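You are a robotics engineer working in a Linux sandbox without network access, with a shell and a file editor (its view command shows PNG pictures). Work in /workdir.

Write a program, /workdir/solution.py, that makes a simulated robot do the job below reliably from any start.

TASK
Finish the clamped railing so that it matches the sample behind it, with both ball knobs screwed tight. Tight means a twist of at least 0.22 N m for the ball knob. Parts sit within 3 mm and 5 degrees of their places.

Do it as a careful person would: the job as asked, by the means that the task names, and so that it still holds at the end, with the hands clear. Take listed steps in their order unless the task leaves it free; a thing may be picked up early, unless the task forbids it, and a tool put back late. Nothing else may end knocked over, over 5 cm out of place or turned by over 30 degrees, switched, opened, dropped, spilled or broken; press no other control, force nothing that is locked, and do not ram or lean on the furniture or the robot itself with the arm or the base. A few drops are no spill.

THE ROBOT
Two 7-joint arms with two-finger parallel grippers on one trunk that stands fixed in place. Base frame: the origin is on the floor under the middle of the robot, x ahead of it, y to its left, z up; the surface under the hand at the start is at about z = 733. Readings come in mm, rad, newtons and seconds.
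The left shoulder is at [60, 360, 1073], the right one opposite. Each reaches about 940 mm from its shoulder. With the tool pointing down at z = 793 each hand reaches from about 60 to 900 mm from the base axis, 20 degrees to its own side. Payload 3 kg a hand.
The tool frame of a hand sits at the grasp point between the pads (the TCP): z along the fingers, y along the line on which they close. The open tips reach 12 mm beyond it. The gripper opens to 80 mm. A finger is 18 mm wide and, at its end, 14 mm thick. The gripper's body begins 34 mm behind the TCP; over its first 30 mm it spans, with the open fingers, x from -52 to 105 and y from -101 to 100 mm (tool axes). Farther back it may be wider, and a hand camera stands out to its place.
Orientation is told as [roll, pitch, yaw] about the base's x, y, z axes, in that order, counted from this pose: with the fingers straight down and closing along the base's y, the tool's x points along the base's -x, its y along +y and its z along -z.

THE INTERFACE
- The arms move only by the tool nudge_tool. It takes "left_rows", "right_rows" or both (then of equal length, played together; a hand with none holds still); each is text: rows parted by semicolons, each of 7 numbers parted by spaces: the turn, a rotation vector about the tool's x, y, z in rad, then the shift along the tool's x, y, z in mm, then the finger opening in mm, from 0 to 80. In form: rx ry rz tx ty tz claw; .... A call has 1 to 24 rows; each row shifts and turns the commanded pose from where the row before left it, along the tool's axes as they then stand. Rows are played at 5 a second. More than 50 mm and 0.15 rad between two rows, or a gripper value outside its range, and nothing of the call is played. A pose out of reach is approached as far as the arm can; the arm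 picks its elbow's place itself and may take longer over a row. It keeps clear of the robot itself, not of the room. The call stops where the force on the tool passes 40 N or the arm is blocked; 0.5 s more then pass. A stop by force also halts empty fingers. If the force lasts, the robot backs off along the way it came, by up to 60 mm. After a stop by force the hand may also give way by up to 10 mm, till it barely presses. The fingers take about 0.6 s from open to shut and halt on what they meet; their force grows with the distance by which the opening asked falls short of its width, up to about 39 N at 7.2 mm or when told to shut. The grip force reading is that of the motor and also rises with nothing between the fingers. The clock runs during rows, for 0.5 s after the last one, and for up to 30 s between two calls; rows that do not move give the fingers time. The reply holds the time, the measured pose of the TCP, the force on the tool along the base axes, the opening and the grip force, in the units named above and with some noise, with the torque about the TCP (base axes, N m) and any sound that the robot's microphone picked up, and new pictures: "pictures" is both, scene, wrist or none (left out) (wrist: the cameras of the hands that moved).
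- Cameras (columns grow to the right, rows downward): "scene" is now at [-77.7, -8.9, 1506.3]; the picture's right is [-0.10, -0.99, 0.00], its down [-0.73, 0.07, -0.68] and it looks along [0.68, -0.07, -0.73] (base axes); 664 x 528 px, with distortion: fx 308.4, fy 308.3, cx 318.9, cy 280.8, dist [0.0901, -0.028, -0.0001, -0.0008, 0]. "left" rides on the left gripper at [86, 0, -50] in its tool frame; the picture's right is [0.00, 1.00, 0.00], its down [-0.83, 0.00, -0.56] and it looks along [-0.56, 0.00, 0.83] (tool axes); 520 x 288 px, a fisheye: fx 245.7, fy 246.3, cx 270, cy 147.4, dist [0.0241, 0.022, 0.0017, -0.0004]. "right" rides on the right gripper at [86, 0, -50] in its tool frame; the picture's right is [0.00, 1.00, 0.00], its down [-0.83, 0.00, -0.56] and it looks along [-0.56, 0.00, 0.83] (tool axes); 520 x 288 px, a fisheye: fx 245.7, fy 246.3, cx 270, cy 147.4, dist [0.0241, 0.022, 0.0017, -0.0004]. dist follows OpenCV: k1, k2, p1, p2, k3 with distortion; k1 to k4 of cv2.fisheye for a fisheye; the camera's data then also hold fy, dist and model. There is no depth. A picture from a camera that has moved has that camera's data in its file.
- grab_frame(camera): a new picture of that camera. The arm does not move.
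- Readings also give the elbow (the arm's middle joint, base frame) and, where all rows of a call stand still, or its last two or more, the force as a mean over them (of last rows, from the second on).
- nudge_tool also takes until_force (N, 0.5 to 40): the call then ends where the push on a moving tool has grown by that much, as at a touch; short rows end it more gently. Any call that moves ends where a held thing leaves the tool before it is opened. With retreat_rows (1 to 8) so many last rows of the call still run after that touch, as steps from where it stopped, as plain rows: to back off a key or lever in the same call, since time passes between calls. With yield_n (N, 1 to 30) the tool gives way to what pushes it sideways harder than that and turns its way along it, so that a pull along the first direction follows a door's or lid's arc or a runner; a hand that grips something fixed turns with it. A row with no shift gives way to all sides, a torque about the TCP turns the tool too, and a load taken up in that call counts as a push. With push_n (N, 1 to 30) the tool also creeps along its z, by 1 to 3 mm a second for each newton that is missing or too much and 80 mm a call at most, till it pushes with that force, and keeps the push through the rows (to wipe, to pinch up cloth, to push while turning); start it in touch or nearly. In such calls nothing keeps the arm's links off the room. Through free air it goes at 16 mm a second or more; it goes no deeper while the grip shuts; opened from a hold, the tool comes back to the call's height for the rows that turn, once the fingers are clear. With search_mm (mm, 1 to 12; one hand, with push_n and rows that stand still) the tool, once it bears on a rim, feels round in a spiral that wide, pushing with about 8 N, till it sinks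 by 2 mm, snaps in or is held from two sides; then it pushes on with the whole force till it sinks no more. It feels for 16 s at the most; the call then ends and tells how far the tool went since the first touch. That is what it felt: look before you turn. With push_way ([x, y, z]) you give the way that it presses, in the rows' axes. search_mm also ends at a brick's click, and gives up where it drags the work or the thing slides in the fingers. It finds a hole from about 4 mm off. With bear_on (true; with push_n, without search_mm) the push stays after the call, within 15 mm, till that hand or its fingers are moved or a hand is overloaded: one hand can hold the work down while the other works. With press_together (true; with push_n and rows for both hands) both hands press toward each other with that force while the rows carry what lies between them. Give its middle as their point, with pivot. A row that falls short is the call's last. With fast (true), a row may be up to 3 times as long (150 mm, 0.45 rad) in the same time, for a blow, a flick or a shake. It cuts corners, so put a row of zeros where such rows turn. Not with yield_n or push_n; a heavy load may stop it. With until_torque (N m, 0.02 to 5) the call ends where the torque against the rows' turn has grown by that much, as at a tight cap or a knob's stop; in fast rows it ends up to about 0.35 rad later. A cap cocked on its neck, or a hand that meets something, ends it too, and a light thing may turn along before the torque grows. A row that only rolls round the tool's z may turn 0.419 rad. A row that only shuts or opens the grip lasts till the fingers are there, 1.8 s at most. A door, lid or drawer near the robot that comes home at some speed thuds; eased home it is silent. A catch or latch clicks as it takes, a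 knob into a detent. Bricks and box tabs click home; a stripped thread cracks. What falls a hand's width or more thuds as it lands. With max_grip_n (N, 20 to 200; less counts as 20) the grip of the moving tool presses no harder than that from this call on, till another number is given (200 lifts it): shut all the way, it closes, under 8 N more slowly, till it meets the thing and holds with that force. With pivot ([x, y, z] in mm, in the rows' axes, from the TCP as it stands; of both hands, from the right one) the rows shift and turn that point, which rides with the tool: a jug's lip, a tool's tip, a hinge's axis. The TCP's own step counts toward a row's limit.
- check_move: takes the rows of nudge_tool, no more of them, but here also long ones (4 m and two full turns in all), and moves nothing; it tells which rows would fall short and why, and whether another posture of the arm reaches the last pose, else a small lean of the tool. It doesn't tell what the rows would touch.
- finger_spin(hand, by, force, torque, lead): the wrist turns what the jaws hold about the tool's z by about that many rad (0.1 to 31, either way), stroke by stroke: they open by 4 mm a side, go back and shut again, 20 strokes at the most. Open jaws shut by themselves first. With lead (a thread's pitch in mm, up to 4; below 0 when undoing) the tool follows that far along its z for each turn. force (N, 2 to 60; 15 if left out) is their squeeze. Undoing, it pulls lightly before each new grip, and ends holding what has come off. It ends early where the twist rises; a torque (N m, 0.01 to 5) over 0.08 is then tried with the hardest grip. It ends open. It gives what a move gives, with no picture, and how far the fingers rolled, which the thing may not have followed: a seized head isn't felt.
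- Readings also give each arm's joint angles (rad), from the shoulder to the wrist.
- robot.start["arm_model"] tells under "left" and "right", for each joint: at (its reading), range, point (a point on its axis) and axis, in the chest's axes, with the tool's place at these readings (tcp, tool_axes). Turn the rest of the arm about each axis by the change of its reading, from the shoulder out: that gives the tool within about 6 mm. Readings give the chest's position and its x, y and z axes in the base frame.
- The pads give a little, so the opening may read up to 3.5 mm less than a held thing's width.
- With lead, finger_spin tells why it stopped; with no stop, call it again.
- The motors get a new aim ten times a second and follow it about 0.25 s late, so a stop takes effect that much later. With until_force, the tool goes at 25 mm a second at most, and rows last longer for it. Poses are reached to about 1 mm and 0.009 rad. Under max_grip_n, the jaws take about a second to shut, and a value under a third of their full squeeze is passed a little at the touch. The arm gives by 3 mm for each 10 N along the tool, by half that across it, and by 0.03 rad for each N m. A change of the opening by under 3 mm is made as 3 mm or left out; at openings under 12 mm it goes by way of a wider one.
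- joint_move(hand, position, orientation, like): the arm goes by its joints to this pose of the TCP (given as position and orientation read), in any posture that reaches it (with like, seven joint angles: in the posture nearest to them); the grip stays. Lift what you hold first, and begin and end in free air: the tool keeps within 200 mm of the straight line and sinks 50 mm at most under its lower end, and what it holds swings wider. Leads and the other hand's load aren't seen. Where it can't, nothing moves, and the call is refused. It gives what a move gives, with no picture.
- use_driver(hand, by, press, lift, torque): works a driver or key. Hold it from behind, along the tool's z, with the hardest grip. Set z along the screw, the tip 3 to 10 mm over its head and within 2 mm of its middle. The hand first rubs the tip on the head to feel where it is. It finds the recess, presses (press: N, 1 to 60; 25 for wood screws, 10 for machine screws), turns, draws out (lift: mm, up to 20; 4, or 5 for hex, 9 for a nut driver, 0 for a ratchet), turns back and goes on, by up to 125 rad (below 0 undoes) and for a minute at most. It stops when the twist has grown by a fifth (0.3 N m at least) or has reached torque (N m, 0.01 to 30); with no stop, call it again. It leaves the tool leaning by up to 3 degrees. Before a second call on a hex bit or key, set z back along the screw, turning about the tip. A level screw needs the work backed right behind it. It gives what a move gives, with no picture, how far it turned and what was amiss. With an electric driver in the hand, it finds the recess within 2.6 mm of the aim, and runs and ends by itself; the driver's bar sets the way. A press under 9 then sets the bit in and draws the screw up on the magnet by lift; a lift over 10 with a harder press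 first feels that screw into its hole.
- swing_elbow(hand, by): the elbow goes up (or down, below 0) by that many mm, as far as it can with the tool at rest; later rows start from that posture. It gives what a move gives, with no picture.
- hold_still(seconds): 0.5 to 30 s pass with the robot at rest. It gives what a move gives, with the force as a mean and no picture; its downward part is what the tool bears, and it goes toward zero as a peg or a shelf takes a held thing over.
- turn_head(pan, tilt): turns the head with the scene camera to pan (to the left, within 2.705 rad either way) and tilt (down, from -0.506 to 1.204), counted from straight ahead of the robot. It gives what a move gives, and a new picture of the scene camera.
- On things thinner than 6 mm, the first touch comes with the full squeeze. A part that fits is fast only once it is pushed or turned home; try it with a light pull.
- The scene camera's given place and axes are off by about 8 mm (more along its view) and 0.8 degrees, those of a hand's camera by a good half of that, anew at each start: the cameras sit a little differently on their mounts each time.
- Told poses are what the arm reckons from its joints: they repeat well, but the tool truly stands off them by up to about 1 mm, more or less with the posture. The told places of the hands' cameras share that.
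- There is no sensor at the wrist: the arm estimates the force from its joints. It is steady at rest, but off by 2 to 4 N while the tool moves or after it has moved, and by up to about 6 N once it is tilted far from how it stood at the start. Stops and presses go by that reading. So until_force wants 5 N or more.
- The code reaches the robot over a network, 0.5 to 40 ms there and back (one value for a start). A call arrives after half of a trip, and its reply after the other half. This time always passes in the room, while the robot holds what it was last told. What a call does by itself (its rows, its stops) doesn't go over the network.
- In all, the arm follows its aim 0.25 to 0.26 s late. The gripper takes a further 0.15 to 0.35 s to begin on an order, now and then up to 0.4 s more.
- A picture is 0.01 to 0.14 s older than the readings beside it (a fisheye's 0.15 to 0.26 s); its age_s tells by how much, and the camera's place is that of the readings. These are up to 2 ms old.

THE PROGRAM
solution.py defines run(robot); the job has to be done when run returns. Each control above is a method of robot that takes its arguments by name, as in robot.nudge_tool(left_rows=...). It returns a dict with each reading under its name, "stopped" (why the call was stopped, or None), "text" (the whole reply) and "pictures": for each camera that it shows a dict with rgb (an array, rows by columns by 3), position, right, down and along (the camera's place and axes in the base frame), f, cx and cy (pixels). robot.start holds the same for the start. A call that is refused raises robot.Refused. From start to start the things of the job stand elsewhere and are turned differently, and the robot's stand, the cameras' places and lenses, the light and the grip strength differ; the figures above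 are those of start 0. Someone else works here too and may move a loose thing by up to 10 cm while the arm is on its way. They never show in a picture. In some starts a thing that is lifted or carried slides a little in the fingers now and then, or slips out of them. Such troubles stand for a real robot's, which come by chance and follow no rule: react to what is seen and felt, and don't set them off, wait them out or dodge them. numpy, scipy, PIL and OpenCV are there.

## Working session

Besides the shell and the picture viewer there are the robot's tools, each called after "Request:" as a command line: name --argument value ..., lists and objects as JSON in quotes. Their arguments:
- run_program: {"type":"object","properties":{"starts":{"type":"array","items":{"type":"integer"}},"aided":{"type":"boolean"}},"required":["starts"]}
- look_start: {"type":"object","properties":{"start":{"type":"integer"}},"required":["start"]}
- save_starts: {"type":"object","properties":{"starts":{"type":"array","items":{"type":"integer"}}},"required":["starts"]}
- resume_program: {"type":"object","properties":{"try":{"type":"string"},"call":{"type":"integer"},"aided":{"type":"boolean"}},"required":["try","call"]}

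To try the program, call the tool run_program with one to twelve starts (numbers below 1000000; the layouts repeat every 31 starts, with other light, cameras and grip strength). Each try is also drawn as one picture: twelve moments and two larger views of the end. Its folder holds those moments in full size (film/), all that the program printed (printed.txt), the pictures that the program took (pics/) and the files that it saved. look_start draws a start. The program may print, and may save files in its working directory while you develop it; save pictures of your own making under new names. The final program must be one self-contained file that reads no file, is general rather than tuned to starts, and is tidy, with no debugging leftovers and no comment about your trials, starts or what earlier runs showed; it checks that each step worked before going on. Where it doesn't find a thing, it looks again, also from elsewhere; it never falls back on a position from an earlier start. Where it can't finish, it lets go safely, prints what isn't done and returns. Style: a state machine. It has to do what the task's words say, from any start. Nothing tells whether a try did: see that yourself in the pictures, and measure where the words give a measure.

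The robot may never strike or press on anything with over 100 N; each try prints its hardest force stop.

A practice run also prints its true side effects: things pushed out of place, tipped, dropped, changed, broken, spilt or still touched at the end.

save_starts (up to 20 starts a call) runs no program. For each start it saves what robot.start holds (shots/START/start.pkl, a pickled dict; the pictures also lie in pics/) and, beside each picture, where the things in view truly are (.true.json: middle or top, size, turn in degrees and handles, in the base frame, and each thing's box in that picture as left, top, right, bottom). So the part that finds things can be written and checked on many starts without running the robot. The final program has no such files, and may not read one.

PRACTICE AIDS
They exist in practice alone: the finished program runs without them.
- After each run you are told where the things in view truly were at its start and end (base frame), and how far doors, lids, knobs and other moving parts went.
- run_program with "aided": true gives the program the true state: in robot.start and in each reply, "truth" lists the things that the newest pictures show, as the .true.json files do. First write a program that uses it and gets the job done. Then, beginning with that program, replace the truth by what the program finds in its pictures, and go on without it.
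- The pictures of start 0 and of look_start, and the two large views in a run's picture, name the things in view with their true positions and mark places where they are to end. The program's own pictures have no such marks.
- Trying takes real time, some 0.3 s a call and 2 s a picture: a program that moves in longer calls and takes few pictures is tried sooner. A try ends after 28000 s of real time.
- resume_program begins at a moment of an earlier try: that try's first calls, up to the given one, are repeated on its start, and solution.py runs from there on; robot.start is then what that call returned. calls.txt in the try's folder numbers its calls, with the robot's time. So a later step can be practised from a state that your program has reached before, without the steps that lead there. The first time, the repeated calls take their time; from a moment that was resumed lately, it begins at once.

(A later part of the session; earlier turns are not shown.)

```bash
cd /workdir/dev/src; cat 05_*.py 06_*.py
```

```text
# ---------------------------------------------------------------- room to move in

LINK_GAP = 6.0


class Terrain:
    """The heights of things over the table, once for each of several margins round them."""
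    MARGINS = np.array([1, 2.5, 4, 7, 12, 20, 35])
    CORNER, CELLS = np.array([200, -1000]), np.array([1000, 1900])

    def __init__(self, things):
        self.boxes = solids(things)
        self.heights = np.full((len(self.MARGINS), *self.CELLS), 15, np.uint16)
        ring = yawed(np.linspace(0, 2 * np.pi, 16, endpoint=False))[:, :2, 0]
        corners = [carried(t.pose, piece.corners) for t in things for piece in t.shape.pieces]
        for points in sorted(corners, key=lambda c: c[:, 2].max()):
            foot = cv2.convexHull((points[:, :2] - self.CORNER).astype(np.float32))
            for margin, layer in zip(self.MARGINS, self.heights):
                wide = (foot + (margin - 0.5) * ring).reshape(-1, 2)[:, ::-1]
                height = 10 * max(points[:, 2].max() - TABLE + margin, 1.5)
                cv2.fillConvexPoly(layer, cv2.convexHull(np.round(wide * 8).astype(np.int32)), height, shift=3)

    def room(self, clouds):
        """The widest margin that each cloud of points keeps from the things; 0 where it touches."""
        cells = np.clip(np.round(clouds[..., :2] - self.CORNER).astype(np.int32), 0, self.CELLS - 1)
        index = (cells[..., 0] * self.CELLS[1] + cells[..., 1]).reshape(-1, clouds.shape[-2])
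        heights = 10 * (clouds[..., 2] - TABLE).reshape(index.shape)
        room, left = np.zeros(len(index)), np.arange(len(index))
        for margin, layer in zip(self.MARGINS, self.heights):
            left = left[(heights[left] > layer.ravel()[index[left]]).all(1)]
            room[left] = margin
        return room.reshape(clouds.shape[:-2])

    def link_room(self, links):
        """How far the balls that stand for an arm's links keep from the things and the table."""
        room = links[..., 2] - TABLE
        for box, half in zip(*self.boxes):
            if box[2, 3] + np.abs(box[2, :3]) @ half > links[..., 2].min(initial=np.inf) - 100:
                outside = np.maximum(np.abs((links - place(box)) @ axes(box)) - half, 0)
                room = np.minimum(room, np.linalg.norm(outside, axis=-1))
        return (room - Arm.BALLS[:, -1]).min(-1)


# ---------------------------------------------------------------- an arm

class Arm:
    """Predicts the postures that the arm takes when its tool is led along a path."""
    NEUTRAL = np.array([0, -0.2, 0, 2.2, 0, 1.15, 0])
    STRETCHED_ELBOW = 0.62
    # Offsets from the wrist toward the elbow, the bulge of the forearm, the tool's axis and its tip; radius.
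    BALLS = np.array([(384, 0, 0, 0, 65), (300, 0, 0, 0, 62), (230, 0, 0, 0, 60), (170, 25, 0, 0, 58), (110, 65, 0, 0, 48),
                      (55, 82, 0, 0, 46), (0, 85, 0, 0, 54), (0, 40, 0, 0, 52), (0, 0, 0, 0, 52), (0, 0, 44, 0, 50),
                      (0, 0, 88, -40, 48), (0, 0, 88, 10, 50), (0, 0, 88, 60, 48)])

    def __init__(self, model, chest):
        self.zero, self.limits = np.array(model["at"]), np.array(model["range"])
        self.limits[3, 0] = self.STRETCHED_ELBOW
        self.points = carried(chest, np.array(model["point"]))
        self.axes = unit(np.array(model["axis"]) @ axes(chest).T)
        self.tool = chest @ pose(model["tcp"], np.array(model["tool_axes"]).T)
        self.skews = np.cross(np.eye(3), self.axes[:, None])
        self.shoulder = self.points[0]
        self.neutral = np.append(self.NEUTRAL[:6], self.limits[6].mean())
        tool, _, joint_axes = self.forward(self.neutral[None])
        self.middle_yaw = np.arctan2(-tool[0, 1, 0], -tool[0, 0, 0])
        self.yaw_signs = np.sign(joint_axes[0, [0, 6], 2])

    def forward(self, joints):
        """Tool poses, and a point on and the direction of each joint's axis."""
        rotation, shift = np.tile(np.eye(3), (len(joints), 1, 1)), np.zeros((len(joints), 3))
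        points, directions = np.empty((2, len(joints), 7, 3))
        angles = (joints - self.zero).T[:, :, None, None]
        for k, (skew, sine, cosine) in enumerate(zip(self.skews, np.sin(angles), np.cos(angles))):
            points[:, k], directions[:, k] = rotation @ self.points[k] + shift, rotation @ self.axes[k]
            rotation = rotation @ (np.eye(3) + sine * skew + (1 - cosine) * (skew @ skew))
            shift = points[:, k] - rotation @ self.points[k]
        return pose(shift, rotation) @ self.tool, points, directions

    def approach(self, joints, goals, rounds):
        """Least joint motion toward the goal poses; also gives how far off they remain, in mm."""
        for _ in range(rounds):
            tools, points, directions = self.forward(joints)
            twist = np.cross(axes(tools), axes(goals), axis=1).sum(2) / 2
            error = np.concatenate([(place(goals) - place(tools)) / 1000, twist], 1)
            slopes = np.concatenate([np.cross(directions, place(tools)[:, None] - points) / 1000, directions], 2)
            damped = np.swapaxes(slopes, 1, 2) @ slopes + 2e-5 * np.eye(6)
            step = (slopes @ np.linalg.solve(damped, error[..., None]))[..., 0]
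            joints = joints + step / np.maximum(1, np.abs(step).max(1, keepdims=True) / 0.35)
        return joints, np.linalg.norm(error * [1000, 1000, 1000, 200, 200, 200], axis=1)

    def slack(self, joints):
        return np.minimum(joints - self.limits[:, 0], self.limits[:, 1] - joints).min(-1)

    def links(self, joints):
        """The middles of the balls that stand for the forearm and the wrist."""
        tools, points, directions = self.forward(joints)
        wrist, tip, side = points[:, 5], tools[:, :3, 2], np.sign(self.shoulder[1])
        ways = [side * directions[:, 4], -side * directions[:, 5], unit(np.cross(tip, np.cross(place(tools) - wrist, tip))), tip]
        return wrist[:, None] + self.BALLS[:, :4] @ np.stack(ways, 1)

    def bearing(self, positions):
        return np.arctan2(positions[..., 1] - self.shoulder[1], positions[..., 0] - self.shoulder[0])

    def course(self, tools):
        """Poses as position, lean from straight down, and yaw within the wrist's range."""
        lean = shortest_turn(-UP, tools[..., :3, 2])
        level = turn(-lean) @ axes(tools)
        middle = self.middle_yaw + self.bearing(place(tools))
        yaw = middle + wrapped(np.arctan2(-level[..., 1, 0], -level[..., 0, 0]) - middle)
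        return np.concatenate([place(tools), lean[..., :2], yaw[..., None]], -1)

    def rough_yaw(self, joints, course):
        """The tool's yaw as the wrist's joints tell it, which says on which side of its range the wrist is."""
        return self.middle_yaw + self.bearing(course) + self.yaw_signs[1] * (joints[6] - self.neutral[6] + joints[4] / 2)

    @staticmethod
    def poses(course):
        lean = np.concatenate([course[..., 3:5], 0 * course[..., :1]], -1)
        return pose(course[..., :3], turn(lean) @ yawed(course[..., 5]) @ TOOL_DOWN)

    def drawn_in(self, course, height):
        """About the same yaw with the tool straight down at an easy reach, where it can roll freely."""
        out = course[..., :2] - self.shoulder[:2]
        easy = course.copy()
        easy[..., :2] = self.shoulder[:2] + unit(out) * np.clip(np.linalg.norm(out, axis=-1, keepdims=True), 400, 620)
        middle = self.middle_yaw + self.bearing(course)
        easy[..., 2], easy[..., 3:5], easy[..., 5] = height, 0, np.clip(course[..., 5], middle - 2.6, middle + 2.6)
        return easy

    def solve(self, tools):
        """Postures for poses, as reached from the neutral one, and their slack (below 0: out of reach)."""
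        goal = self.course(tools)
        easy, bearing = self.drawn_in(goal, 1000), self.bearing(goal)
        joints = np.tile(self.neutral, (len(goal), 1))
        joints[:, [0, 6]] += self.yaw_signs * np.stack([bearing, easy[:, 5] - bearing - self.middle_yaw], 1)
        for share in np.linspace(0, 1, 7):
            joints, _ = self.approach(joints, self.poses(easy + share * (goal - easy)), 2)
        joints, miss = self.approach(joints, tools, 4)
        return joints, np.where(miss < 1, self.slack(joints), -1)

    def follow(self, joints, path):
        """The postures along a path, or None where the arm cannot keep to it."""
        least, postures = min(0.02, self.slack(joints) - 0.03), [joints[None]]
        for goal in path:
            posture, miss = self.approach(postures[-1], goal[None], 3)
            if miss[0] > 3 or self.slack(posture[0]) < least or np.abs(posture - postures[-1]).max() > 0.5:
                return None
            postures.append(posture)
        return np.concatenate(postures[1:])


def steps_along(corners, stride, twist):
    """A course through some corners, cut into steps of at most stride mm and twist rad."""
    steps = []
    for a, b in zip(corners, corners[1:]):
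        spin = np.linalg.norm(b[3:5] - a[3:5]) + abs(b[5] - a[5])
        count = int(np.ceil(max(np.linalg.norm(b[:3] - a[:3]) / stride, spin / twist)))
        steps += [a + (b - a) * k / count for k in range(1, count + 1)]
    return np.array(steps or corners[-1:])


def clear_of_arm(links, tools, other_arm):
    """Whether an arm's links and hand keep away from the points along the other arm."""
    own = np.concatenate([links, carried(tools, np.array([[0, -60, -60], [0, 60, -60], [60, 0, -40]]))], 1)
    return np.linalg.norm(own[:, :, None] - other_arm, axis=-1).min((1, 2)) > 170


def find_route(arm, joints, start, goal, cloud, terrain, other_arm, pace):
    """The shortest of some ways up, over and down that the arm can follow with room all round."""
    first, last = arm.course(start), arm.course(goal)
    first[5] += 2 * np.pi * np.round((arm.rough_yaw(joints, first) - first[5]) / (2 * np.pi))
    lowest = max(first[2], last[2])

    def raised(course, height):
        return np.concatenate([course[:2], [max(height, course[2])], course[3:]])

    ways = [[first, last]]
    for height in [lowest, lowest + 40] + [h for h in (920, 1000, 1070, 1130, 1200) if h > lowest + 60]:
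        for up, down in itertools.product((height, first[2] + 40, 0), (height, last[2] + 40, 0)):
            ends = raised(first, min(up, height)), raised(last, min(down, height))
            easy = arm.drawn_in(first, height), arm.drawn_in(last, height)
            ways += [[first, ends[0], *middle, ends[1], last] for middle in ([], easy[:1], easy[1:], easy)]
    distinct = {np.round(steps_along(way, 60, 0.3), 1).tobytes(): way for way in ways}
    fallback = None
    for way in sorted(distinct.values(), key=lambda way: len(steps_along(way, 20, 0.06))):
        fine = steps_along(way, 16, 0.08)
        passing = np.minimum(*(np.abs((fine - end) * [1, 1, 0, 200, 200, 200]).max(1) for end in (first, last)))
        clouds = carried(arm.poses(fine), cloud)
        room = np.minimum(terrain.room(clouds), clouds[..., 2].min(1) - TABLE)
        if (room < np.minimum(7, passing / 4 - 1)).any():
            continue
        roomy = (room >= np.minimum(20, passing / 4 - 1)).all()
        if fallback is not None and not roomy:
            continue
        path = arm.poses(steps_along(way, *pace))
        postures = arm.follow(joints, path)
        if postures is None:
            continue
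        links = arm.links(postures)
        if (terrain.link_room(links) > LINK_GAP).all() and clear_of_arm(links, path, other_arm)[len(path) // 8:].all():
            if roomy:
                return path
            fallback = path
    return fallback
# ---------------------------------------------------------------- ways to grip a part

@dataclass(eq=False)
class Grip:
    """The tool's pose in a part's axes, the width between the pads, and how much this grip is liked."""
    tool: np.ndarray
    width: float
    merit: float
    pitch: float
    along: float


def grips_on(shape, choices, back=2.0, to_shape=np.eye(4)):
    """Grips at places along a part's axis, pitched toward its foot, that keep the hand off the part."""
    grips = []
    for (along, degrees, merit), flip in itertools.product(choices, (1, -1)):
        pitch = np.radians(degrees)
        z, x = -np.array([np.cos(pitch), 0, np.sin(pitch)]), flip * np.array([np.sin(pitch), 0, -np.cos(pitch)])
        tool = to_shape @ pose(along * UP - back * z, np.array([x, np.cross(z, x), z]).T)
        points = carried(inverse(tool), shape.edges[:, 0])
        if not any(((points > low - 3) & (points < high + 3)).all(1).any() for low, high in HAND_BODY):
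            width = 2 * np.abs(points[(np.abs(points[:, 0]) < 10.5) & (points[:, 2] < 12), 1]).max()
            grips.append(Grip(tool, width, merit - back / 15, pitch, along))
    return grips


def baluster_grips(shape, places):
    """The usual grips on a baluster, and shallow ones for where it lies hemmed in."""
    crosswise = [(along, degrees, merit - abs(degrees) / 100) for along, merit in places for degrees in range(-30, 31, 15)]
    usual = grips_on(shape, crosswise + [(71, 45, 0), (-71, -45, -0.5), (71, 60, 0), (71, 75, 0), (71, 90, 0.2)])
    return usual, grips_on(shape, crosswise, 6.0)


GRIPS, SHALLOW_GRIPS = {}, {}
GRIPS[VASE], SHALLOW_GRIPS[VASE] = baluster_grips(VASE, [(-31, 0.3), (0, 0), (36, 0), (71, -0.3), (-71, -0.3)])
GRIPS[BOBBIN], SHALLOW_GRIPS[BOBBIN] = baluster_grips(BOBBIN, [(0, 0.3), (42, 0), (71, -0.3)])
GRIPS[KNOB] = grips_on(KNOB, [(0, degrees, degrees / 180) for degrees in (45, 60, 75, 90)])
GRIPS[RAIL] = grips_on(RAIL, [(along, degrees, -abs(along) / 60 - abs(degrees) / 40)
                              for along in range(-60, 61, 20) for degrees in (0, -10, 10, -20, 20, -30, 30)],
                       to_shape=pose(rotation=np.array([[0, 0, 1], [0, -1, 0], [1, 0, 0]])))
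SAME_POSES = {BOBBIN: [pose(), pose(rotation=turn([np.pi, 0, 0]))], RAIL: [pose(), pose(rotation=yawed(np.pi))]}
GAPS = (2.5, 4, 7, 12)


def pressing_grips(places):
    """Shut fingertips set on a lying baluster, with their end, or an edge of it, level across the baluster."""
    down, grips = pose(rotation=turn([0, -np.pi / 2, 0])), []
    for (along, radius, merit), (yaw, pitch) in itertools.product(places, grid(np.arange(24) * np.pi / 12, np.arange(-2, 3) / 4)):
        if not pitch or abs(np.cos(yaw)) > 0.45:
            tip = pose([radius, 0, along], turn([yaw, 0, 0]) @ turn([0, pitch, 0])) @ down
            edge = -9 * np.sign(np.round(tip[0, 0], 3))
            grips.append(Grip(tip @ pose([-edge, 0, -12]), 0, merit - abs(pitch) - abs(np.sin(yaw)) / 2, pitch, along))
    return grips


PRESSES = {VASE: pressing_grips([(-31, 17, 0), (71, 13, -0.7)]), BOBBIN: pressing_grips([(0, 14, 0)])}


def fitting_grips(seat):
    """The grips with which a part can be put into its seat."""
    grips, up = GRIPS[seat.shape], seat.local[2, 2]
    if seat.shape is KNOB:
        return [g for g in grips if g.pitch > 1.5]
    return grips if seat.shape is RAIL else [g for g in grips if up * g.along > 60 and up * g.pitch > 0.5]


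def upright(at):
    return np.abs(at[..., 2, 2]) > 0.8


def spun_level(at):
    """A round part's pose, spun about its axis till its x axis points as far up as it can."""
    return at @ pose(rotation=yawed(np.arctan2(at[..., 2, 1], at[..., 2, 0])))


def spins(shape, at, coarse=False):
    """The turns about its axis by which a grip on a part can be shifted."""
    if not shape.round:
        degrees = [0]
    elif upright(at).all():
        degrees = np.arange(0, 360, 45 if coarse else 10)
    else:
        degrees = [0] if coarse else np.arange(-30, 31, 6)
    return pose(rotation=yawed(np.radians(degrees)))


def off_table(tools):
    """Draws tools back along their fingers, by a few mm at most, till the tips clear the table."""
    tips = carried(tools, grid([-9, 9], [-30, 30], [12]))[..., 2].min(-1)
    back = np.clip((TABLE + 3.5 - tips) / np.maximum(-tools[..., 2, 2], 0.3), 0, 6)
    return shifted(tools, -back[..., None] * tools[..., :3, 2])


def way_out(tools):
    """The steepest way up in the plane of the pads."""
    return unit(UP - tools[..., :3, 1] * tools[..., 2, 1, None])


def footprint(shape, poses):
    """A part's points, brought down to where anything that stands beside it is met."""
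    return carried(poses, shape.cloud) * [1, 1, 0] + (TABLE + 12) * UP


@dataclass
class Hold:
    """A hand at a grip on a part."""
    hand: str
    grip: Grip
    part_pose: np.ndarray
    tool: np.ndarray
    opening: float
    score: float


GOOD, FAIR = 1.0, 0.5


def best_score(holds):
    return max((hold.score for hold in holds), default=-np.inf)


class Planner:
    """Finds holds on parts, and free spots on the table from which a part can be fitted."""

    def __init__(self, arms):
        self.arms, self.failed = arms, []

    @staticmethod
    def ease(tools, width, terrain):
        """How far hands may be off before they touch anything, and the opening that allows most."""
        ease, opening = np.zeros(len(tools)), np.zeros(len(tools))
        left = np.flatnonzero((tools[:, 2, 2] < -0.45) & (terrain.room(carried(tools, finger_cloud(width + 5))) > 0))
        body = carried(tools[left], BODY_CLOUD)
        body_room = np.minimum(terrain.room(body), 2 * (body[..., 2].min(1, initial=np.inf) - TABLE - 2))
        for gap in np.minimum(GAPS, (80 - width) / 2):
            fingers = terrain.room(carried(tools[left], finger_cloud(width + 2 * gap)))
            room = np.minimum(np.minimum(fingers, body_room), gap)
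            better = room > ease[left]
            ease[left[better]], opening[left[better]] = room[better], width + 2 * gap
        return ease, opening

    def rate(self, hand, tools, ease, terrain, lift):
        """Scores for tool poses that the arm reaches, also lift mm higher; minus infinity for the others."""
        arm, scores = self.arms[hand], np.full(len(tools), -np.inf)
        left = np.flatnonzero((ease > 0) & (np.linalg.norm(place(tools) - arm.shoulder, axis=1) < 1000))
        if len(left):
            joints, slack = arm.solve(tools[left])
            above, miss = arm.approach(joints, shifted(tools[left], lift * UP), 4)
            slack = np.where(miss < 1, np.minimum(slack, arm.slack(above)), -1)
            room = terrain.link_room(arm.links(joints)) - LINK_GAP
            good = (slack > 0.04) & (room > 2)
            merit = (np.log(ease[left]) + 0.7 * np.log(np.clip(slack, 0.01, 0.4) / 0.4) + 0.5 * np.log(np.clip(room, 1, 25) / 25)
                     - np.abs(tools[left, 2, 1]) - 0.1 * np.abs(joints[:, [2, 4, 6]]).sum(1))
            scores[left[good]] = merit[good]
        for failed in self.failed:
            scores -= 0.8 * (np.abs((tools - failed) * [50, 50, 50, 1]).max((1, 2)) < 20)
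        return scores

    def holds(self, shape, at, terrain, grips=None, hands=HANDS, each=1):
        """The best hold or holds of each hand with each grip on a part at a pose, best first."""
        starts = at @ np.array(SAME_POSES.get(shape, [pose()]))
        starts = spun_level(starts) if shape.round else starts
        grips = GRIPS[shape] if grips is None else grips
        poses = (starts[:, None] @ spins(shape, at)).reshape(-1, 4, 4)
        tools = off_table(poses @ np.array([grip.tool for grip in grips])[:, None])
        ease, opening = np.swapaxes([self.ease(t, grip.width, terrain) for t, grip in zip(tools, grips)], 0, 1)
        holds = []
        for hand in hands:
            scores = self.rate(hand, tools.reshape(-1, 4, 4), ease.ravel(), terrain, 35).reshape(ease.shape)
            holds += [Hold(hand, grip, poses[k], tools[g, k], opening[g, k], scores[g, k] + grip.merit)
                      for g, grip in enumerate(grips) for k in np.argsort(-scores[g])[:each] if scores[g, k] > -np.inf]
        return sorted(holds, key=lambda hold: -hold.score)

    def best_at(self, hold, shape, spots, terrain):
        """The best score of a hold's hand and grip on a part at each of some spots."""
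        turns = spins(shape, spots, coarse=True)
        tools = off_table(spots[:, None] @ turns @ hold.grip.tool).reshape(-1, 4, 4)
        ease = self.ease(tools, hold.grip.width, terrain)[0]
        return self.rate(hold.hand, tools, ease * (ease >= 4), terrain, 35).reshape(len(spots), -1).max(1)

    def picks(self, part, terrain):
        """The holds on a loose part; the shallow ones too where the usual ones are poor."""
        holds = self.holds(part.shape, part.pose, terrain)
        if best_score(holds) < GOOD and part.shape in SHALLOW_GRIPS and not upright(part.pose):
            holds += self.holds(part.shape, part.pose, terrain, SHALLOW_GRIPS[part.shape])
        return sorted(holds, key=lambda hold: -hold.score)

    @staticmethod
    def free_spots(shape, frame, terrain):
        """Resting poses on the table before the frame, with room round the part; and that room."""
        yaws = {KNOB: [0], RAIL: [-30, -15, 0, 15, 30, 150, 165, 180, 195, 210]}.get(shape, range(0, 360, 30))
        x, y, yaw = grid(np.arange(-400, 401, 40), np.arange(80, 340, 30), np.radians(yaws)).T
        spots = frame @ shifted(resting(shape, x, y, yaw, shape in PRESSES), -place(frame)[2] * UP)
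        clouds = footprint(shape, spots)
        room = terrain.room(clouds)
        local = carried(inverse(frame), clouds)
        free = (room >= 20) & (np.abs(local[..., 0]).max(1) < 470) & (local[..., 1].max(1) < 350)
        return spots[free], room[free]

    def way_stations(self, part, holds, fits, frame, terrain):
        """Pairs of a hold and a spot to lay the part with it, best where one of the fits takes it up again."""
        spots, room = self.free_spots(part.shape, frame, terrain)
        if not len(spots):
            return []
        later = np.max([self.best_at(fit, part.shape, spots, terrain) + fit.score for fit in fits] + [0 * room - 20], axis=0)
        later += np.log(room) - np.linalg.norm(place(spots) - place(part.pose), axis=1) / 600
        options = []
        for hold in holds:
            near = np.linalg.norm(place(spots)[:, :2] - self.arms[hold.hand].shoulder[:2], axis=1) < 800
            best = np.argsort(np.where(near, -later, np.inf))[:200]
            scores = self.best_at(hold, part.shape, spots[best], terrain) + later[best] + 3 * hold.score
            options += [(scores[k], hold, spots[best[k]]) for k in np.argsort(-scores)[:12] if scores[k] > -np.inf]
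        return [option[1:] for option in sorted(options, key=lambda option: -option[0])]

    def better_places(self, part, terrain, least):
        """Shifts along and across a lying baluster to where its best pick scores over least, the best first."""
        across = unit(np.cross(part.pose[:3, 2], UP))
        ways = np.array([np.cross(UP, across), across])
        shifts = grid(np.arange(-240, 241, 30), (-60, -48, -36, -28, -20, -14, -8, 0, 8, 14, 20, 28, 36, 48, 60))
        costs, places = np.abs(shifts) @ [1 / 300, 1 / 70], []
        for shift, cost in zip(shifts[np.argsort(costs)][1:], np.sort(costs)[1:]):
            if len(places) >= 12 and GOOD + 0.5 - cost < places[11][0]:
                break
            room = terrain.room(footprint(part.shape, shifted(part.pose, np.linspace(0, shift @ ways, 9))))
            if room[-1] >= 2.5 and room.min() >= min(room[0], 1):
                score = best_score(self.picks(Thing(part.shape, shifted(part.pose, shift @ ways)), terrain))
                if score > least:
                    places.append((min(score, GOOD + 0.5) - cost, shift[:, None] * ways))
                    places.sort(key=lambda entry: -entry[0])
        return [shift for _, shift in places]

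    def shoves(self, part, terrain, least):
        """Presses that drag and roll a lying baluster toward a better place, with the fingers' way and the baluster's."""
        grips = PRESSES[part.shape]
        tools = spun_level(part.pose) @ np.array([grip.tool for grip in grips])
        for drag, roll in self.better_places(part, terrain, least):
            crosswise = np.abs(tools[:, :3, 1] @ unit(np.cross(part.pose[:3, 2], UP)))
            tracks = np.where([grip.pitch == 0 for grip in grips], 10 + 6 * crosswise, 16 * crosswise)
            shares = np.minimum(1, tracks / (np.linalg.norm(roll) + 1e-6))[:, None]
            starts, strokes = shifted(tools, -shares * roll / 2), shares * (drag + 2 * roll)
            stages = np.array([starts, shifted(starts, strokes)] + [shifted(tools, k * (drag + roll) / 4) for k in range(1, 5)])
            ease = np.minimum(terrain.room(carried(stages, hand_cloud(0))).min(0), 12)
            ease = np.tile(ease * (ease > 1), len(stages))
            options = []
            for hand in HANDS:
                merits = self.rate(hand, stages.reshape(-1, 4, 4), ease, terrain, 35).reshape(len(stages), -1).min(0)
                options += [(Hold(hand, grip, part.pose, start, 0, merit + grip.merit), stroke, share * (drag + roll))
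                            for grip, start, merit, stroke, share in zip(grips, starts, merits, strokes, shares) if merit > -np.inf]
            yield from sorted(options, key=lambda option: -option[0].score)[:3]
```

```bash
cd /workdir/dev/src; cat 07_*.py 08_*.py 09_*.py
```

```text
# ---------------------------------------------------------------- the robot

FREE_PACE, LOADED_PACE, SLOW_PACE = (40, 0.13), (28, 0.1), (10, 0.05)


class Rig:
    """Keeps the readings and the commanded poses, and turns paths into rows."""

    def __init__(self, robot):
        self.robot, self.readings = robot, dict(robot.start)
        chest = pose(self.readings["chest position"], np.array(self.readings["chest axes"]).T)
        self.arms = {hand: Arm(self.readings["arm_model"][hand], chest) for hand in HANDS}
        self.cameras = {name: Camera(np.repeat([5, 0.009] if name in HANDS else [10, 0.015], 3))
                        for name in HANDS + ("scene",)}
        self.aims = {hand: self.tool(hand) for hand in HANDS}
        self.openings = {hand: min(self.width(hand), 80) for hand in HANDS}
        pictures = self.readings["pictures"]
        self.mounts = {hand: inverse(self.tool(hand)) @ told_pose(pictures[hand]) for hand in HANDS}
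        for name, picture in pictures.items():
            self.view(name, picture)

    def call(self, control, **arguments):
        try:
            reply = getattr(self.robot, control)(**arguments)
        except self.robot.Refused as refusal:
            raise Setback(f"{control} was refused: {refusal}") from None
        self.readings.update(reply)
        return reply

    def tool(self, hand):
        rotation = Rotation.from_euler("xyz", self.readings[f"{hand}_orientation"]).as_matrix()
        return pose(self.readings[f"{hand}_position"], rotation @ TOOL_DOWN)

    def joints(self, hand):
        return np.array(self.readings[f"{hand}_joint angles"], float)

    def width(self, hand):
        return self.readings[f"{hand}_gripper_width"]

    def force(self, hand):
        return np.array(self.readings[f"{hand}_contact_force"], float)

    def other_arm(self, hand):
        """Points along the arm and across the hand that is not this one."""
        other = other_hand(hand)
        across = carried(self.tool(other), np.array([[0, -60, -60], [0, 60, -60], [60, 0, -40]]))
        return np.concatenate([self.arms[other].links(self.joints(other)[None])[0], across])

    def view(self, name, picture):
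        boxes = [hand_boxes(self.tool(hand), self.width(hand)) for hand in HANDS]
        for hand in set(HANDS) - {name}:
            arm = self.arms[hand]
            links = arm.links(self.joints(hand)[None])[0]
            links = np.concatenate([links, np.linspace(arm.shoulder, links[0], 4)[:-1]])
            boxes += [(pose(links), np.full((len(links), 3), 65.0)),
                      (self.tool(hand)[None] @ pose([70, 0, -60]), np.array([[40.0, 18, 28]]))]
        told = self.tool(name) @ self.mounts[name] if name in HANDS else told_pose(picture)
        return View(picture, told, self.cameras[name], joined(*boxes))

    def look(self, name):
        return self.view(name, self.call("grab_frame", camera=name)["pictures"][name])

    def settle_aim(self, hand, aim):
        """The commanded pose cannot be far from the measured one; after a stop it is not known otherwise."""
        tool = self.tool(hand)
        gap = inverse(tool) @ aim
        shift, spin = place(gap), turn_vector(axes(gap))
        believed = np.linalg.norm(shift) < 2.5 and np.linalg.norm(spin) < 0.02
        self.aims[hand] = tool @ pose(np.clip(shift, -0.8, 0.8), turn(np.clip(spin, -0.005, 0.005))) if believed else tool

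    def play(self, hand, path, opening=None, **options):
        """Leads the tool through some poses and lets it come to rest; gives why it stopped, if it did."""
        if opening is not None:
            self.openings[hand] = float(np.clip(opening, 0, 80))
        path = list(path)
        path += [path[-1] if path else self.aims[hand]] * 2
        while path:
            part, path = path[:24], path[24:]
            steps = inverse(np.array([self.aims[hand]] + part[:-1])) @ np.array(part)
            rows = "; ".join(" ".join(f"{x:.5f}" for x in (*spin, *shift, self.openings[hand]))
                             for spin, shift in zip(turn_vector(axes(steps)), place(steps)))
            stopped = self.call("nudge_tool", **{f"{hand}_rows": rows}, **options)["stopped"]
            self.settle_aim(hand, self.tool(hand) if stopped else part[-1])
            if stopped:
                return stopped
        return None

    def glide(self, hand, goal, pace=SLOW_PACE, **options):
        """A straight move; gives why it stopped, if it did."""
        start = self.aims[hand]
        shift, spin = place(goal) - place(start), turn_vector(axes(goal) @ axes(start).T)
        count = int(np.ceil(max(np.linalg.norm(shift) / pace[0], np.linalg.norm(spin) / pace[1], 1)))
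        shares = np.arange(1, count + 1)[:, None] / count
        return self.play(hand, pose(place(start) + shares * shift, turn(shares * spin) @ axes(start)), **options)

    def grip(self, hand, *openings):
        """Moves only the fingers, through these openings."""
        self.openings[hand] = float(np.clip(openings[-1], 0, 80))
        rows = "; ".join(f"0 0 0 0 0 0 {opening:.1f}" for opening in np.clip(openings + openings[-1:] * 3, 0, 80))
        self.call("nudge_tool", **{f"{hand}_rows": rows})

    def holding(self, hand):
        return self.openings[hand] == 0 and self.width(hand) > 7

    def miss(self, hand, goal):
        """How far the tool is from a pose, with 0.01 rad counted as 1 mm."""
        gap = inverse(goal) @ self.tool(hand)
        return max(np.linalg.norm(place(gap)), 100 * np.linalg.norm(turn_vector(axes(gap))))

    def route(self, hand, goal, terrain, load=None, opening=None):
        cloud = hand_cloud(self.width(hand))
        if opening is not None:
            cloud = np.concatenate([cloud, finger_cloud(opening)])
        if load is not None:
            cloud = np.concatenate([cloud, load])
        return find_route(self.arms[hand], self.joints(hand), self.aims[hand], goal, cloud, terrain,
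                          self.other_arm(hand), FREE_PACE if load is None else LOADED_PACE)

    def reaches(self, hand, stops, terrain, load=None, opening=None):
        """Whether there is a route to the first of some poses, and the arm can go straight on through the others."""
        path, arm = self.route(hand, stops[0], terrain, load, opening), self.arms[hand]
        if path is None:
            return False
        last_stretch = arm.poses(steps_along(arm.course(np.array(stops)), *SLOW_PACE))
        if not terrain.room(carried(last_stretch, BODY_CLOUD)).all():
            return False
        postures = arm.follow(self.joints(hand), np.concatenate([path, last_stretch]))
        return postures is not None and (terrain.link_room(arm.links(postures)) > LINK_GAP).all()

    def travel(self, hand, goal, terrain, load=None, opening=None):
        """Takes the hand, and the points of its load, to a pose through free air; False if there is no way."""
        path = self.route(hand, goal, terrain, load, opening)
        if path is None:
            return False
        stopped = self.play(hand, path, opening)
        if not stopped and 2 < self.miss(hand, goal) < 40:
            stopped = self.glide(hand, goal)
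        if stopped or self.miss(hand, goal) > 4:
            raise Setback(f"the {hand} hand did not get there: {stopped or 'it fell short'}")
        return True

    def rest_pose(self, hand):
        arm = self.arms[hand]
        side = np.sign(arm.shoulder[1])
        return arm.poses(np.array([arm.shoulder[0] + 330, arm.shoulder[1] + side * 230, 1140, 0, 0, side * 0.3]))

    def park(self, hand, terrain):
        """Takes a hand to its side of the table, and the arm to an easy posture."""
        rest, arm = self.rest_pose(hand), self.arms[hand]
        easy = arm.solve(rest[None])[0][0]
        if self.miss(hand, rest) > 5 and not self.travel(hand, rest, terrain, opening=80):
            high = arm.course(self.aims[hand])
            high[:3] = arm.drawn_in(high, 1180)[:3]
            self.glide(hand, shifted(self.aims[hand], 60 * UP), until_force=15)
            self.glide(hand, arm.poses(high), LOADED_PACE)
        if np.abs(self.joints(hand) - easy).max() > 0.25 and place(self.tool(hand))[2] > 1100:
            angles = Rotation.from_matrix(axes(rest) @ TOOL_DOWN).as_euler("xyz")
            self.call("joint_move", hand=hand, position=place(rest).tolist(), orientation=angles.tolist(), like=easy.tolist())
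            self.settle_aim(hand, rest)
        if self.miss(hand, rest) > 30:
            raise Setback(f"the {hand} hand did not get back to its side")

    def viewpoints(self, hand, points, distance, terrain, boxes, merit):
        """Tool poses from which a hand's camera sees some points, best first; merit(cameras) adds to their scores."""
        arm, target = self.arms[hand], points.mean(0)
        leans = [(0, 0)] + [size * yawed(a)[:2, 0] for size in (0.3, 0.6) for a in np.arange(6) * np.pi / 3]
        course = np.array([[0, 0, 0, *lean, yaw] for lean in leans for yaw in np.arange(12) * np.pi / 6])
        rotations = axes(arm.poses(course))
        sight = rotations @ unit(np.array([-0.46, 0, 0.89]))
        ranges = distance * np.array([1, 1.25, 1.55, 1.9])[:, None, None]
        tools = pose(target - ranges * sight - rotations @ place(HAND_CAMERA), rotations).reshape(-1, 4, 4)
        tools = tools[(place(tools)[:, 0] > 300) & (terrain.room(carried(tools, hand_cloud(80)[::2])) >= 20)
                      & (place(tools)[:, 2] > TABLE + 90)]
        if len(tools):
            joints, slack = arm.solve(tools)
            links = arm.links(joints)
            tools = tools[(slack > 0.15) & (terrain.link_room(links) > 25) & clear_of_arm(links, tools, self.other_arm(hand))]
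        if not len(tools):
            return tools
        cameras = tools @ HAND_CAMERA
        x, y, z = np.moveaxis(carried(inverse(cameras), points), -1, 0)
        seen = (np.abs(np.arctan2(x, np.hypot(y, z))) < 0.85) & (np.abs(np.arctan2(y, z) + 0.08) < 0.43)
        seen &= ~hidden(place(cameras)[:, None], points, boxes)
        score = 4 * seen.mean(1) - 1.5 * np.log(np.linalg.norm(place(cameras) - target, axis=1) / distance)
        score -= 0.5 * angle_between(tools[:, :3, 2], -UP)
        score -= np.linalg.norm((arm.course(tools) - arm.course(self.aims[hand])) * [1, 1, 1, 200, 200, 150], axis=1) / 900
        return tools[np.argsort(-score - merit(cameras))]

    def look_at(self, hand, points, distance, terrain, boxes, merit):
        """A picture of some points by a hand's camera, or None if the hand finds no place for it."""
        for tool in self.viewpoints(hand, points, distance, terrain, boxes, merit)[:6]:
            if self.travel(hand, tool, terrain, opening=80):
                return self.look(hand)
        return None
# ---------------------------------------------------------------- what is known of the table

def guard(low, high, at=pose()):
    """A block of space to keep out of."""
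    return Thing(Shape("guard", [block(low, high, "other", 100)]), at)


class Scene:
    """Finds and keeps the poses of the frame, the fixed things round it and the parts."""

    def __init__(self, rig):
        self.rig, self.frame, self.surveyed = rig, None, False
        self.fixtures, self.loose, self.seats = [], [], []

    def fitted(self):
        return [seat.part for seat in self.seats if seat.part]

    def things(self, but=None):
        return [thing for thing in self.fixtures + self.loose + self.fitted() if thing is not but]

    def missing(self):
        """The shapes of the parts that are neither fitted nor known to lie somewhere."""
        shapes = [seat.shape for seat in self.seats if not seat.part]
        for part in self.loose:
            shapes.remove(part.shape)
        return shapes

    def open_seats(self):
        """The empty seats whose turn it is."""
        empty = [seat for seat in self.seats if not seat.part]
        return [seat for seat in empty if seat.stage == empty[0].stage]

    def guards(self):
        """Wherever something may stand that has not been found yet."""
        if self.frame is None:
            return [guard((350, -800, TABLE), (1150, 800, TABLE + 320))]
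        zones = [((-450, -400, -36), (450, -120, 290)), ((-700, -120, -36), (700, 400, 30)),
                 ((-700, -120, -36), (-250, 400, 160)), ((250, -120, -36), (700, 400, 160))]
        return [guard(*zone, self.frame) for zone in zones if not self.surveyed]

    def terrain(self, but=None, extra=()):
        return Terrain(self.things(but) + self.guards() + list(extra))

    def park(self):
        terrain = self.terrain()
        for hand in HANDS:
            self.rig.park(hand, terrain)

    def locate(self):
        """Finds the frame with the head's camera, turning the head if it has to."""
        pan, tilt = self.rig.readings["head pan, tilt"]
        for turn_by in (0, -0.3, 0.3, -0.6, 0.6):
            if turn_by:
                self.rig.call("turn_head", pan=pan + turn_by, tilt=tilt)
            view = self.rig.look("scene")
            self.frame = find_frame(view)
            if self.frame is not None:
                self.fixtures = [Thing(FRAME, self.frame)]
                return
        raise Setback("the frame is not in sight")

    def tour(self, hand, targets, varied=False):
        """Pictures of sets of points, given in the frame's axes, each from some distance."""
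        terrain, boxes, views = self.terrain(), solids(self.things()), []

        def novelty(cameras):
            target = points.mean(0)
            apart = [angle_between(place(cameras) - target, view.eye - target)
                     + 0.5 * np.linalg.norm(turn_vector(axes(cameras) @ axes(view.pose).T), axis=1) for view in views]
            return 2 * np.minimum(np.min(apart, axis=0), 1.3) if varied and views else 0

        for local, distance in targets:
            points = carried(self.frame, local)
            view = self.rig.look_at(hand, points, distance, terrain, boxes, novelty)
            views += [view] if view else []
        return views

    def side_view(self, hand, thing, boxes, axis):
        """A picture of a thing against a plain background, and along an axis if that can be had."""
        others, cloud = self.things(thing), thing.shape.cloud
        points = carried(thing.pose, cloud[::max(1, len(cloud) // 30)])
        alike = solids(others, thing.shape.colours[-1])

        def clarity(cameras):
            plain = ~backed(place(cameras)[:, None], points, alike, 3)
            return 3 * plain.mean(1) + 2 * np.abs(unit(place(cameras) - place(thing.pose)) @ axis)

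        return self.rig.look_at(hand, points, 260, self.terrain(thing, [thing]), joined(solids(others), boxes), clarity)

    def table_views(self, close_ups=False, distance=330):
        """Pictures of the whole table by all cameras; with close_ups, also of the frame's holes from several sides."""
        holes = grid(SLOT_X, [0], [2])
        whole = np.concatenate([holes, grid([-POST_X, POST_X], [0], [STUD_TOP])])
        zones = [((0, 100, 200, 300), (-48, -90, -160)), ((250, 370, 490), (-120, 20, 160)), ((0, 120, 240), (50, 150, 280))]
        views = [self.rig.look("scene")]
        for hand, side in zip(HANDS, (1, -1)):
            if close_ups:
                views += self.tour(hand, [(whole, 330), (holes, 200), (holes, 280), (holes, 240)], varied=True)
            views += self.tour(hand, [(grid(side * np.array(xs), ys, [-20]), distance) for xs, ys in zones])
            self.rig.park(hand, self.terrain())
        return views

    def calibrate(self, views):
        """Fits the frame and the mounts of the cameras to each other."""
        fit = fit_shape(FRAME, self.frame, views, [], level_prior(TABLE + FRAME_FOOT, give=0.5),
                        (30, 22, 16, 12, 8, 6, 4, 2.5, 2), list(self.rig.cameras.values()))
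        if fit.support < 0.55:
            for camera in self.rig.cameras.values():
                camera.adjust(np.zeros(6))
            raise Setback("the cameras do not agree on where the frame is")
        self.frame = self.fixtures[0].pose = fit.pose

    def read_pattern(self, views):
        """Finds the sample and learns from it which baluster goes where."""
        sample = find_sample(views, self.frame)
        if sample is None:
            raise Setback("the sample is not in sight")
        boxes = solids(self.fixtures)
        pattern = read_sample(views, sample, boxes)
        for hand in HANDS:
            if pattern is None:
                points = carried(inverse(self.frame) @ sample, grid(SLOT_X, [0], [30, 120]))
                views = views + self.tour(hand, [(points, 300), (points, 380)], varied=True)
                self.rig.park(hand, self.terrain())
                pattern = read_sample(views, sample, boxes)
        if pattern is None:
            raise Setback("the sample's balusters cannot be made out")
        self.seats = railing_seats(pattern)
        self.fixtures += [Thing(SAMPLE, sample)] + [Thing(s.shape, sample @ s.local) for s in self.seats if s.stage == 0]

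    def take_stock(self, views):
        """Forgets the loose parts and finds them anew, with the racks that are not known yet."""
        for seat in self.seats:
            if seat.part and self.gone(seat.part, views):
                seat.part, seat.tight = None, False
        self.loose = []
        racks = [shape for shape in (LONG_RACK, SHORT_RACK) if all(thing.shape is not shape for thing in self.fixtures)]
        for thing in find_parts(views, self.frame, self.things(), self.missing() + racks):
            (self.fixtures if thing.shape in racks else self.loose).append(thing)
        self.surveyed = self.surveyed or not self.missing()

    def gone(self, thing, views):
        """Whether views that have a thing's place in sight do not show it there."""
        found = [find_edges(view, thing.shape, thing.pose, self.things(thing), 4) for view in views]
        shown = sum((edges.weights > 0.3).sum() for edges in found)
        due = sum(((edges.weights > 0.3) | edges.due).sum() for edges in found)
        return due > 0.3 * len(outline(thing.shape, np.array([300.0, 0, 300]))[0]) and shown < 0.35 * due

    def refit(self, part, views, reaches=(8, 5, 3, 2), swing=0.03):
        """Corrects a loose part's pose by new views; False if they do not show it about there."""
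        def prior(at):
            spin = turn_vector(axes(aligning(part.shape, part.pose, at)))
            return np.append(spin / [0.01, 0.01, swing], (at[2, 3] - part.pose[2, 3]) / 0.7)

        fit = fit_shape(part.shape, part.pose, views, self.things(part), prior, reaches)
        if trusted(fit) and fit.error < 3:
            part.pose = fit.pose
        return trusted(fit)

    def anchor(self, views, held=None):
        """Takes out what each view is off by, so that it shows the frame where the frame is."""
        others = self.things(self.fixtures[0]) + [held] * bool(held)
        for view in views:
            fit = fit_shape(FRAME, self.frame, [view], others, near_prior(self.frame, 1.0, 0.002), (5, 3, 2))
            if trusted(fit):
                view.told = self.frame @ inverse(fit.pose) @ view.told
        return views
# ---------------------------------------------------------------- what to do next

@dataclass
class Step:
    """A hold on a part and what for: to fit it into a seat, to shove it, or else to lay it aside."""
    part: Thing
    hold: Hold
    seat: Seat = None
    stroke: np.ndarray = None
    shift: np.ndarray = None


def approach_stops(tool):
    """Where the tool pauses on its way down to a pose: high over it, just clear of the part, and there."""
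    near = shifted(tool, 30 * way_out(tool))
    return [shifted(near, 65 * UP), near, tool]


class Tactics:
    """Offers next steps, the most useful first."""

    def __init__(self, scene, planner):
        self.scene, self.planner = scene, planner

    def later_terrain(self, part, seats):
        """The terrain, without one part, once some seats are filled."""
        return self.scene.terrain(part, [Thing(s.shape, self.scene.frame @ s.local) for s in seats if not s.part])

    def finished_terrain(self, part):
        return self.later_terrain(part, [seat for seat in self.scene.seats if seat.stage == 0])

    def fits(self, part, seat):
        """The holds with which a part goes into a seat when its turn has come."""
        terrain = self.later_terrain(part, [other for other in self.scene.seats if other.stage < seat.stage])
        return self.planner.holds(seat.shape, self.scene.frame @ seat.local, terrain, fitting_grips(seat))

    def next_fits(self, part):
        """The best few holds that take a part into any empty seat of its shape, scored by the worst seat."""
        seats = [seat for seat in self.scene.seats if seat.shape is part.shape and not seat.part]
        tables = [{(fit.hand, fit.grip): fit for fit in self.fits(part, seat)} for seat in seats]
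        fits = [replace(fit, score=min(table[key].score if key in table else -3 for table in tables))
                for key, fit in tables[0].items() if part.shape not in PRESSES or abs(fit.grip.pitch) < 0.9]
        return sorted(fits, key=lambda fit: -fit.score)[:6]

    def lying_on(self, part):
        """The balusters that are propped up on a part."""
        propped = [other for other in self.scene.loose if other is not part and other.shape in PRESSES
                   and not upright(other.pose) and other.pose[2, 3] > max(part.pose[2, 3], TABLE + 16) + 4]
        return [other for other in propped if Terrain([other]).room(carried(part.pose, part.shape.skin)) < 2.5]

    def hemmed_in(self, part):
        """Whether a part has no fair hold at all, or would lose it once the balusters stand."""
        later = best_score(self.planner.picks(part, self.finished_terrain(part)))
        if later > GOOD:
            return False
        now = best_score(self.planner.picks(part, self.scene.terrain(part)))
        return later < now - 0.2 or (part.shape in PRESSES and not upright(part.pose))

    def direct(self, part, seat, least):
        """Steps that take a part to a seat in one grip."""
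        fits = {(fit.hand, fit.grip): fit.score for fit in self.fits(part, seat)}
        picks = self.planner.holds(part.shape, part.pose, self.scene.terrain(part), fitting_grips(seat))
        scores = [(pick.score + fits[pick.hand, pick.grip], pick) for pick in picks
                  if min(pick.score, fits.get((pick.hand, pick.grip), -np.inf) + 1) > least]
        return [(score, Step(part, pick, seat)) for score, pick in scores]

    def aside(self, part, picks):
        """Steps that lay a part where it is easy to fit from."""
        holds = [hold for hand in HANDS for hold in [pick for pick in picks if pick.hand == hand][:4]]
        pairs = self.planner.way_stations(part, holds, self.next_fits(part), self.scene.frame, self.finished_terrain(part))
        return [Step(part, hold) for hold in {id(hold): hold for hold, _ in pairs}.values()]

    def freeing(self, part):
        """Steps that get a part out of where it lies: by a grip, by shoving it, or by clearing its neighbours."""
        for other in self.lying_on(part):
            yield from self.freeing(other)
        terrain = self.scene.terrain(part)
        picks = self.planner.picks(part, terrain)
        score = best_score(picks)
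        if score > FAIR:
            yield from self.aside(part, picks)
        if part.shape in PRESSES and not upright(part.pose):
            yield from (Step(part, hold, None, *ways) for hold, *ways in self.planner.shoves(part, terrain, score + 0.4))
        for other in self.scene.loose:
            if other is not part and Terrain([other]).room(footprint(part.shape, part.pose)) < 35:
                yield from self.aside(other, self.planner.picks(other, self.scene.terrain(other)))
        if score <= FAIR:
            yield from self.aside(part, picks)

    def steps(self):
        seats = self.scene.open_seats()
        due = [part for part in self.scene.loose if any(seat.shape is part.shape for seat in seats)]
        if seats[0].stage == 0:
            hemmed = [part for part in self.scene.loose if self.hemmed_in(part)]
            for part in sorted(hemmed, key=lambda part: -best_score(self.planner.picks(part, self.scene.terrain(part)))):
                yield from self.freeing(part)
        for shape in dict.fromkeys(seat.shape for seat in seats):
            parts = [part for part in due if part.shape is shape]
            for least in (GOOD - 0.3, -np.inf):
                for seat in (seat for seat in seats if seat.shape is shape):
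                    options = [option for part in parts if not self.lying_on(part) for option in self.direct(part, seat, least)]
                    yield from (step for _, step in sorted(options, key=lambda option: -option[0])[:6])
                for part in parts:
                    if least == -np.inf or not (upright(part.pose) or part.laid):
                        yield from self.freeing(part)
```

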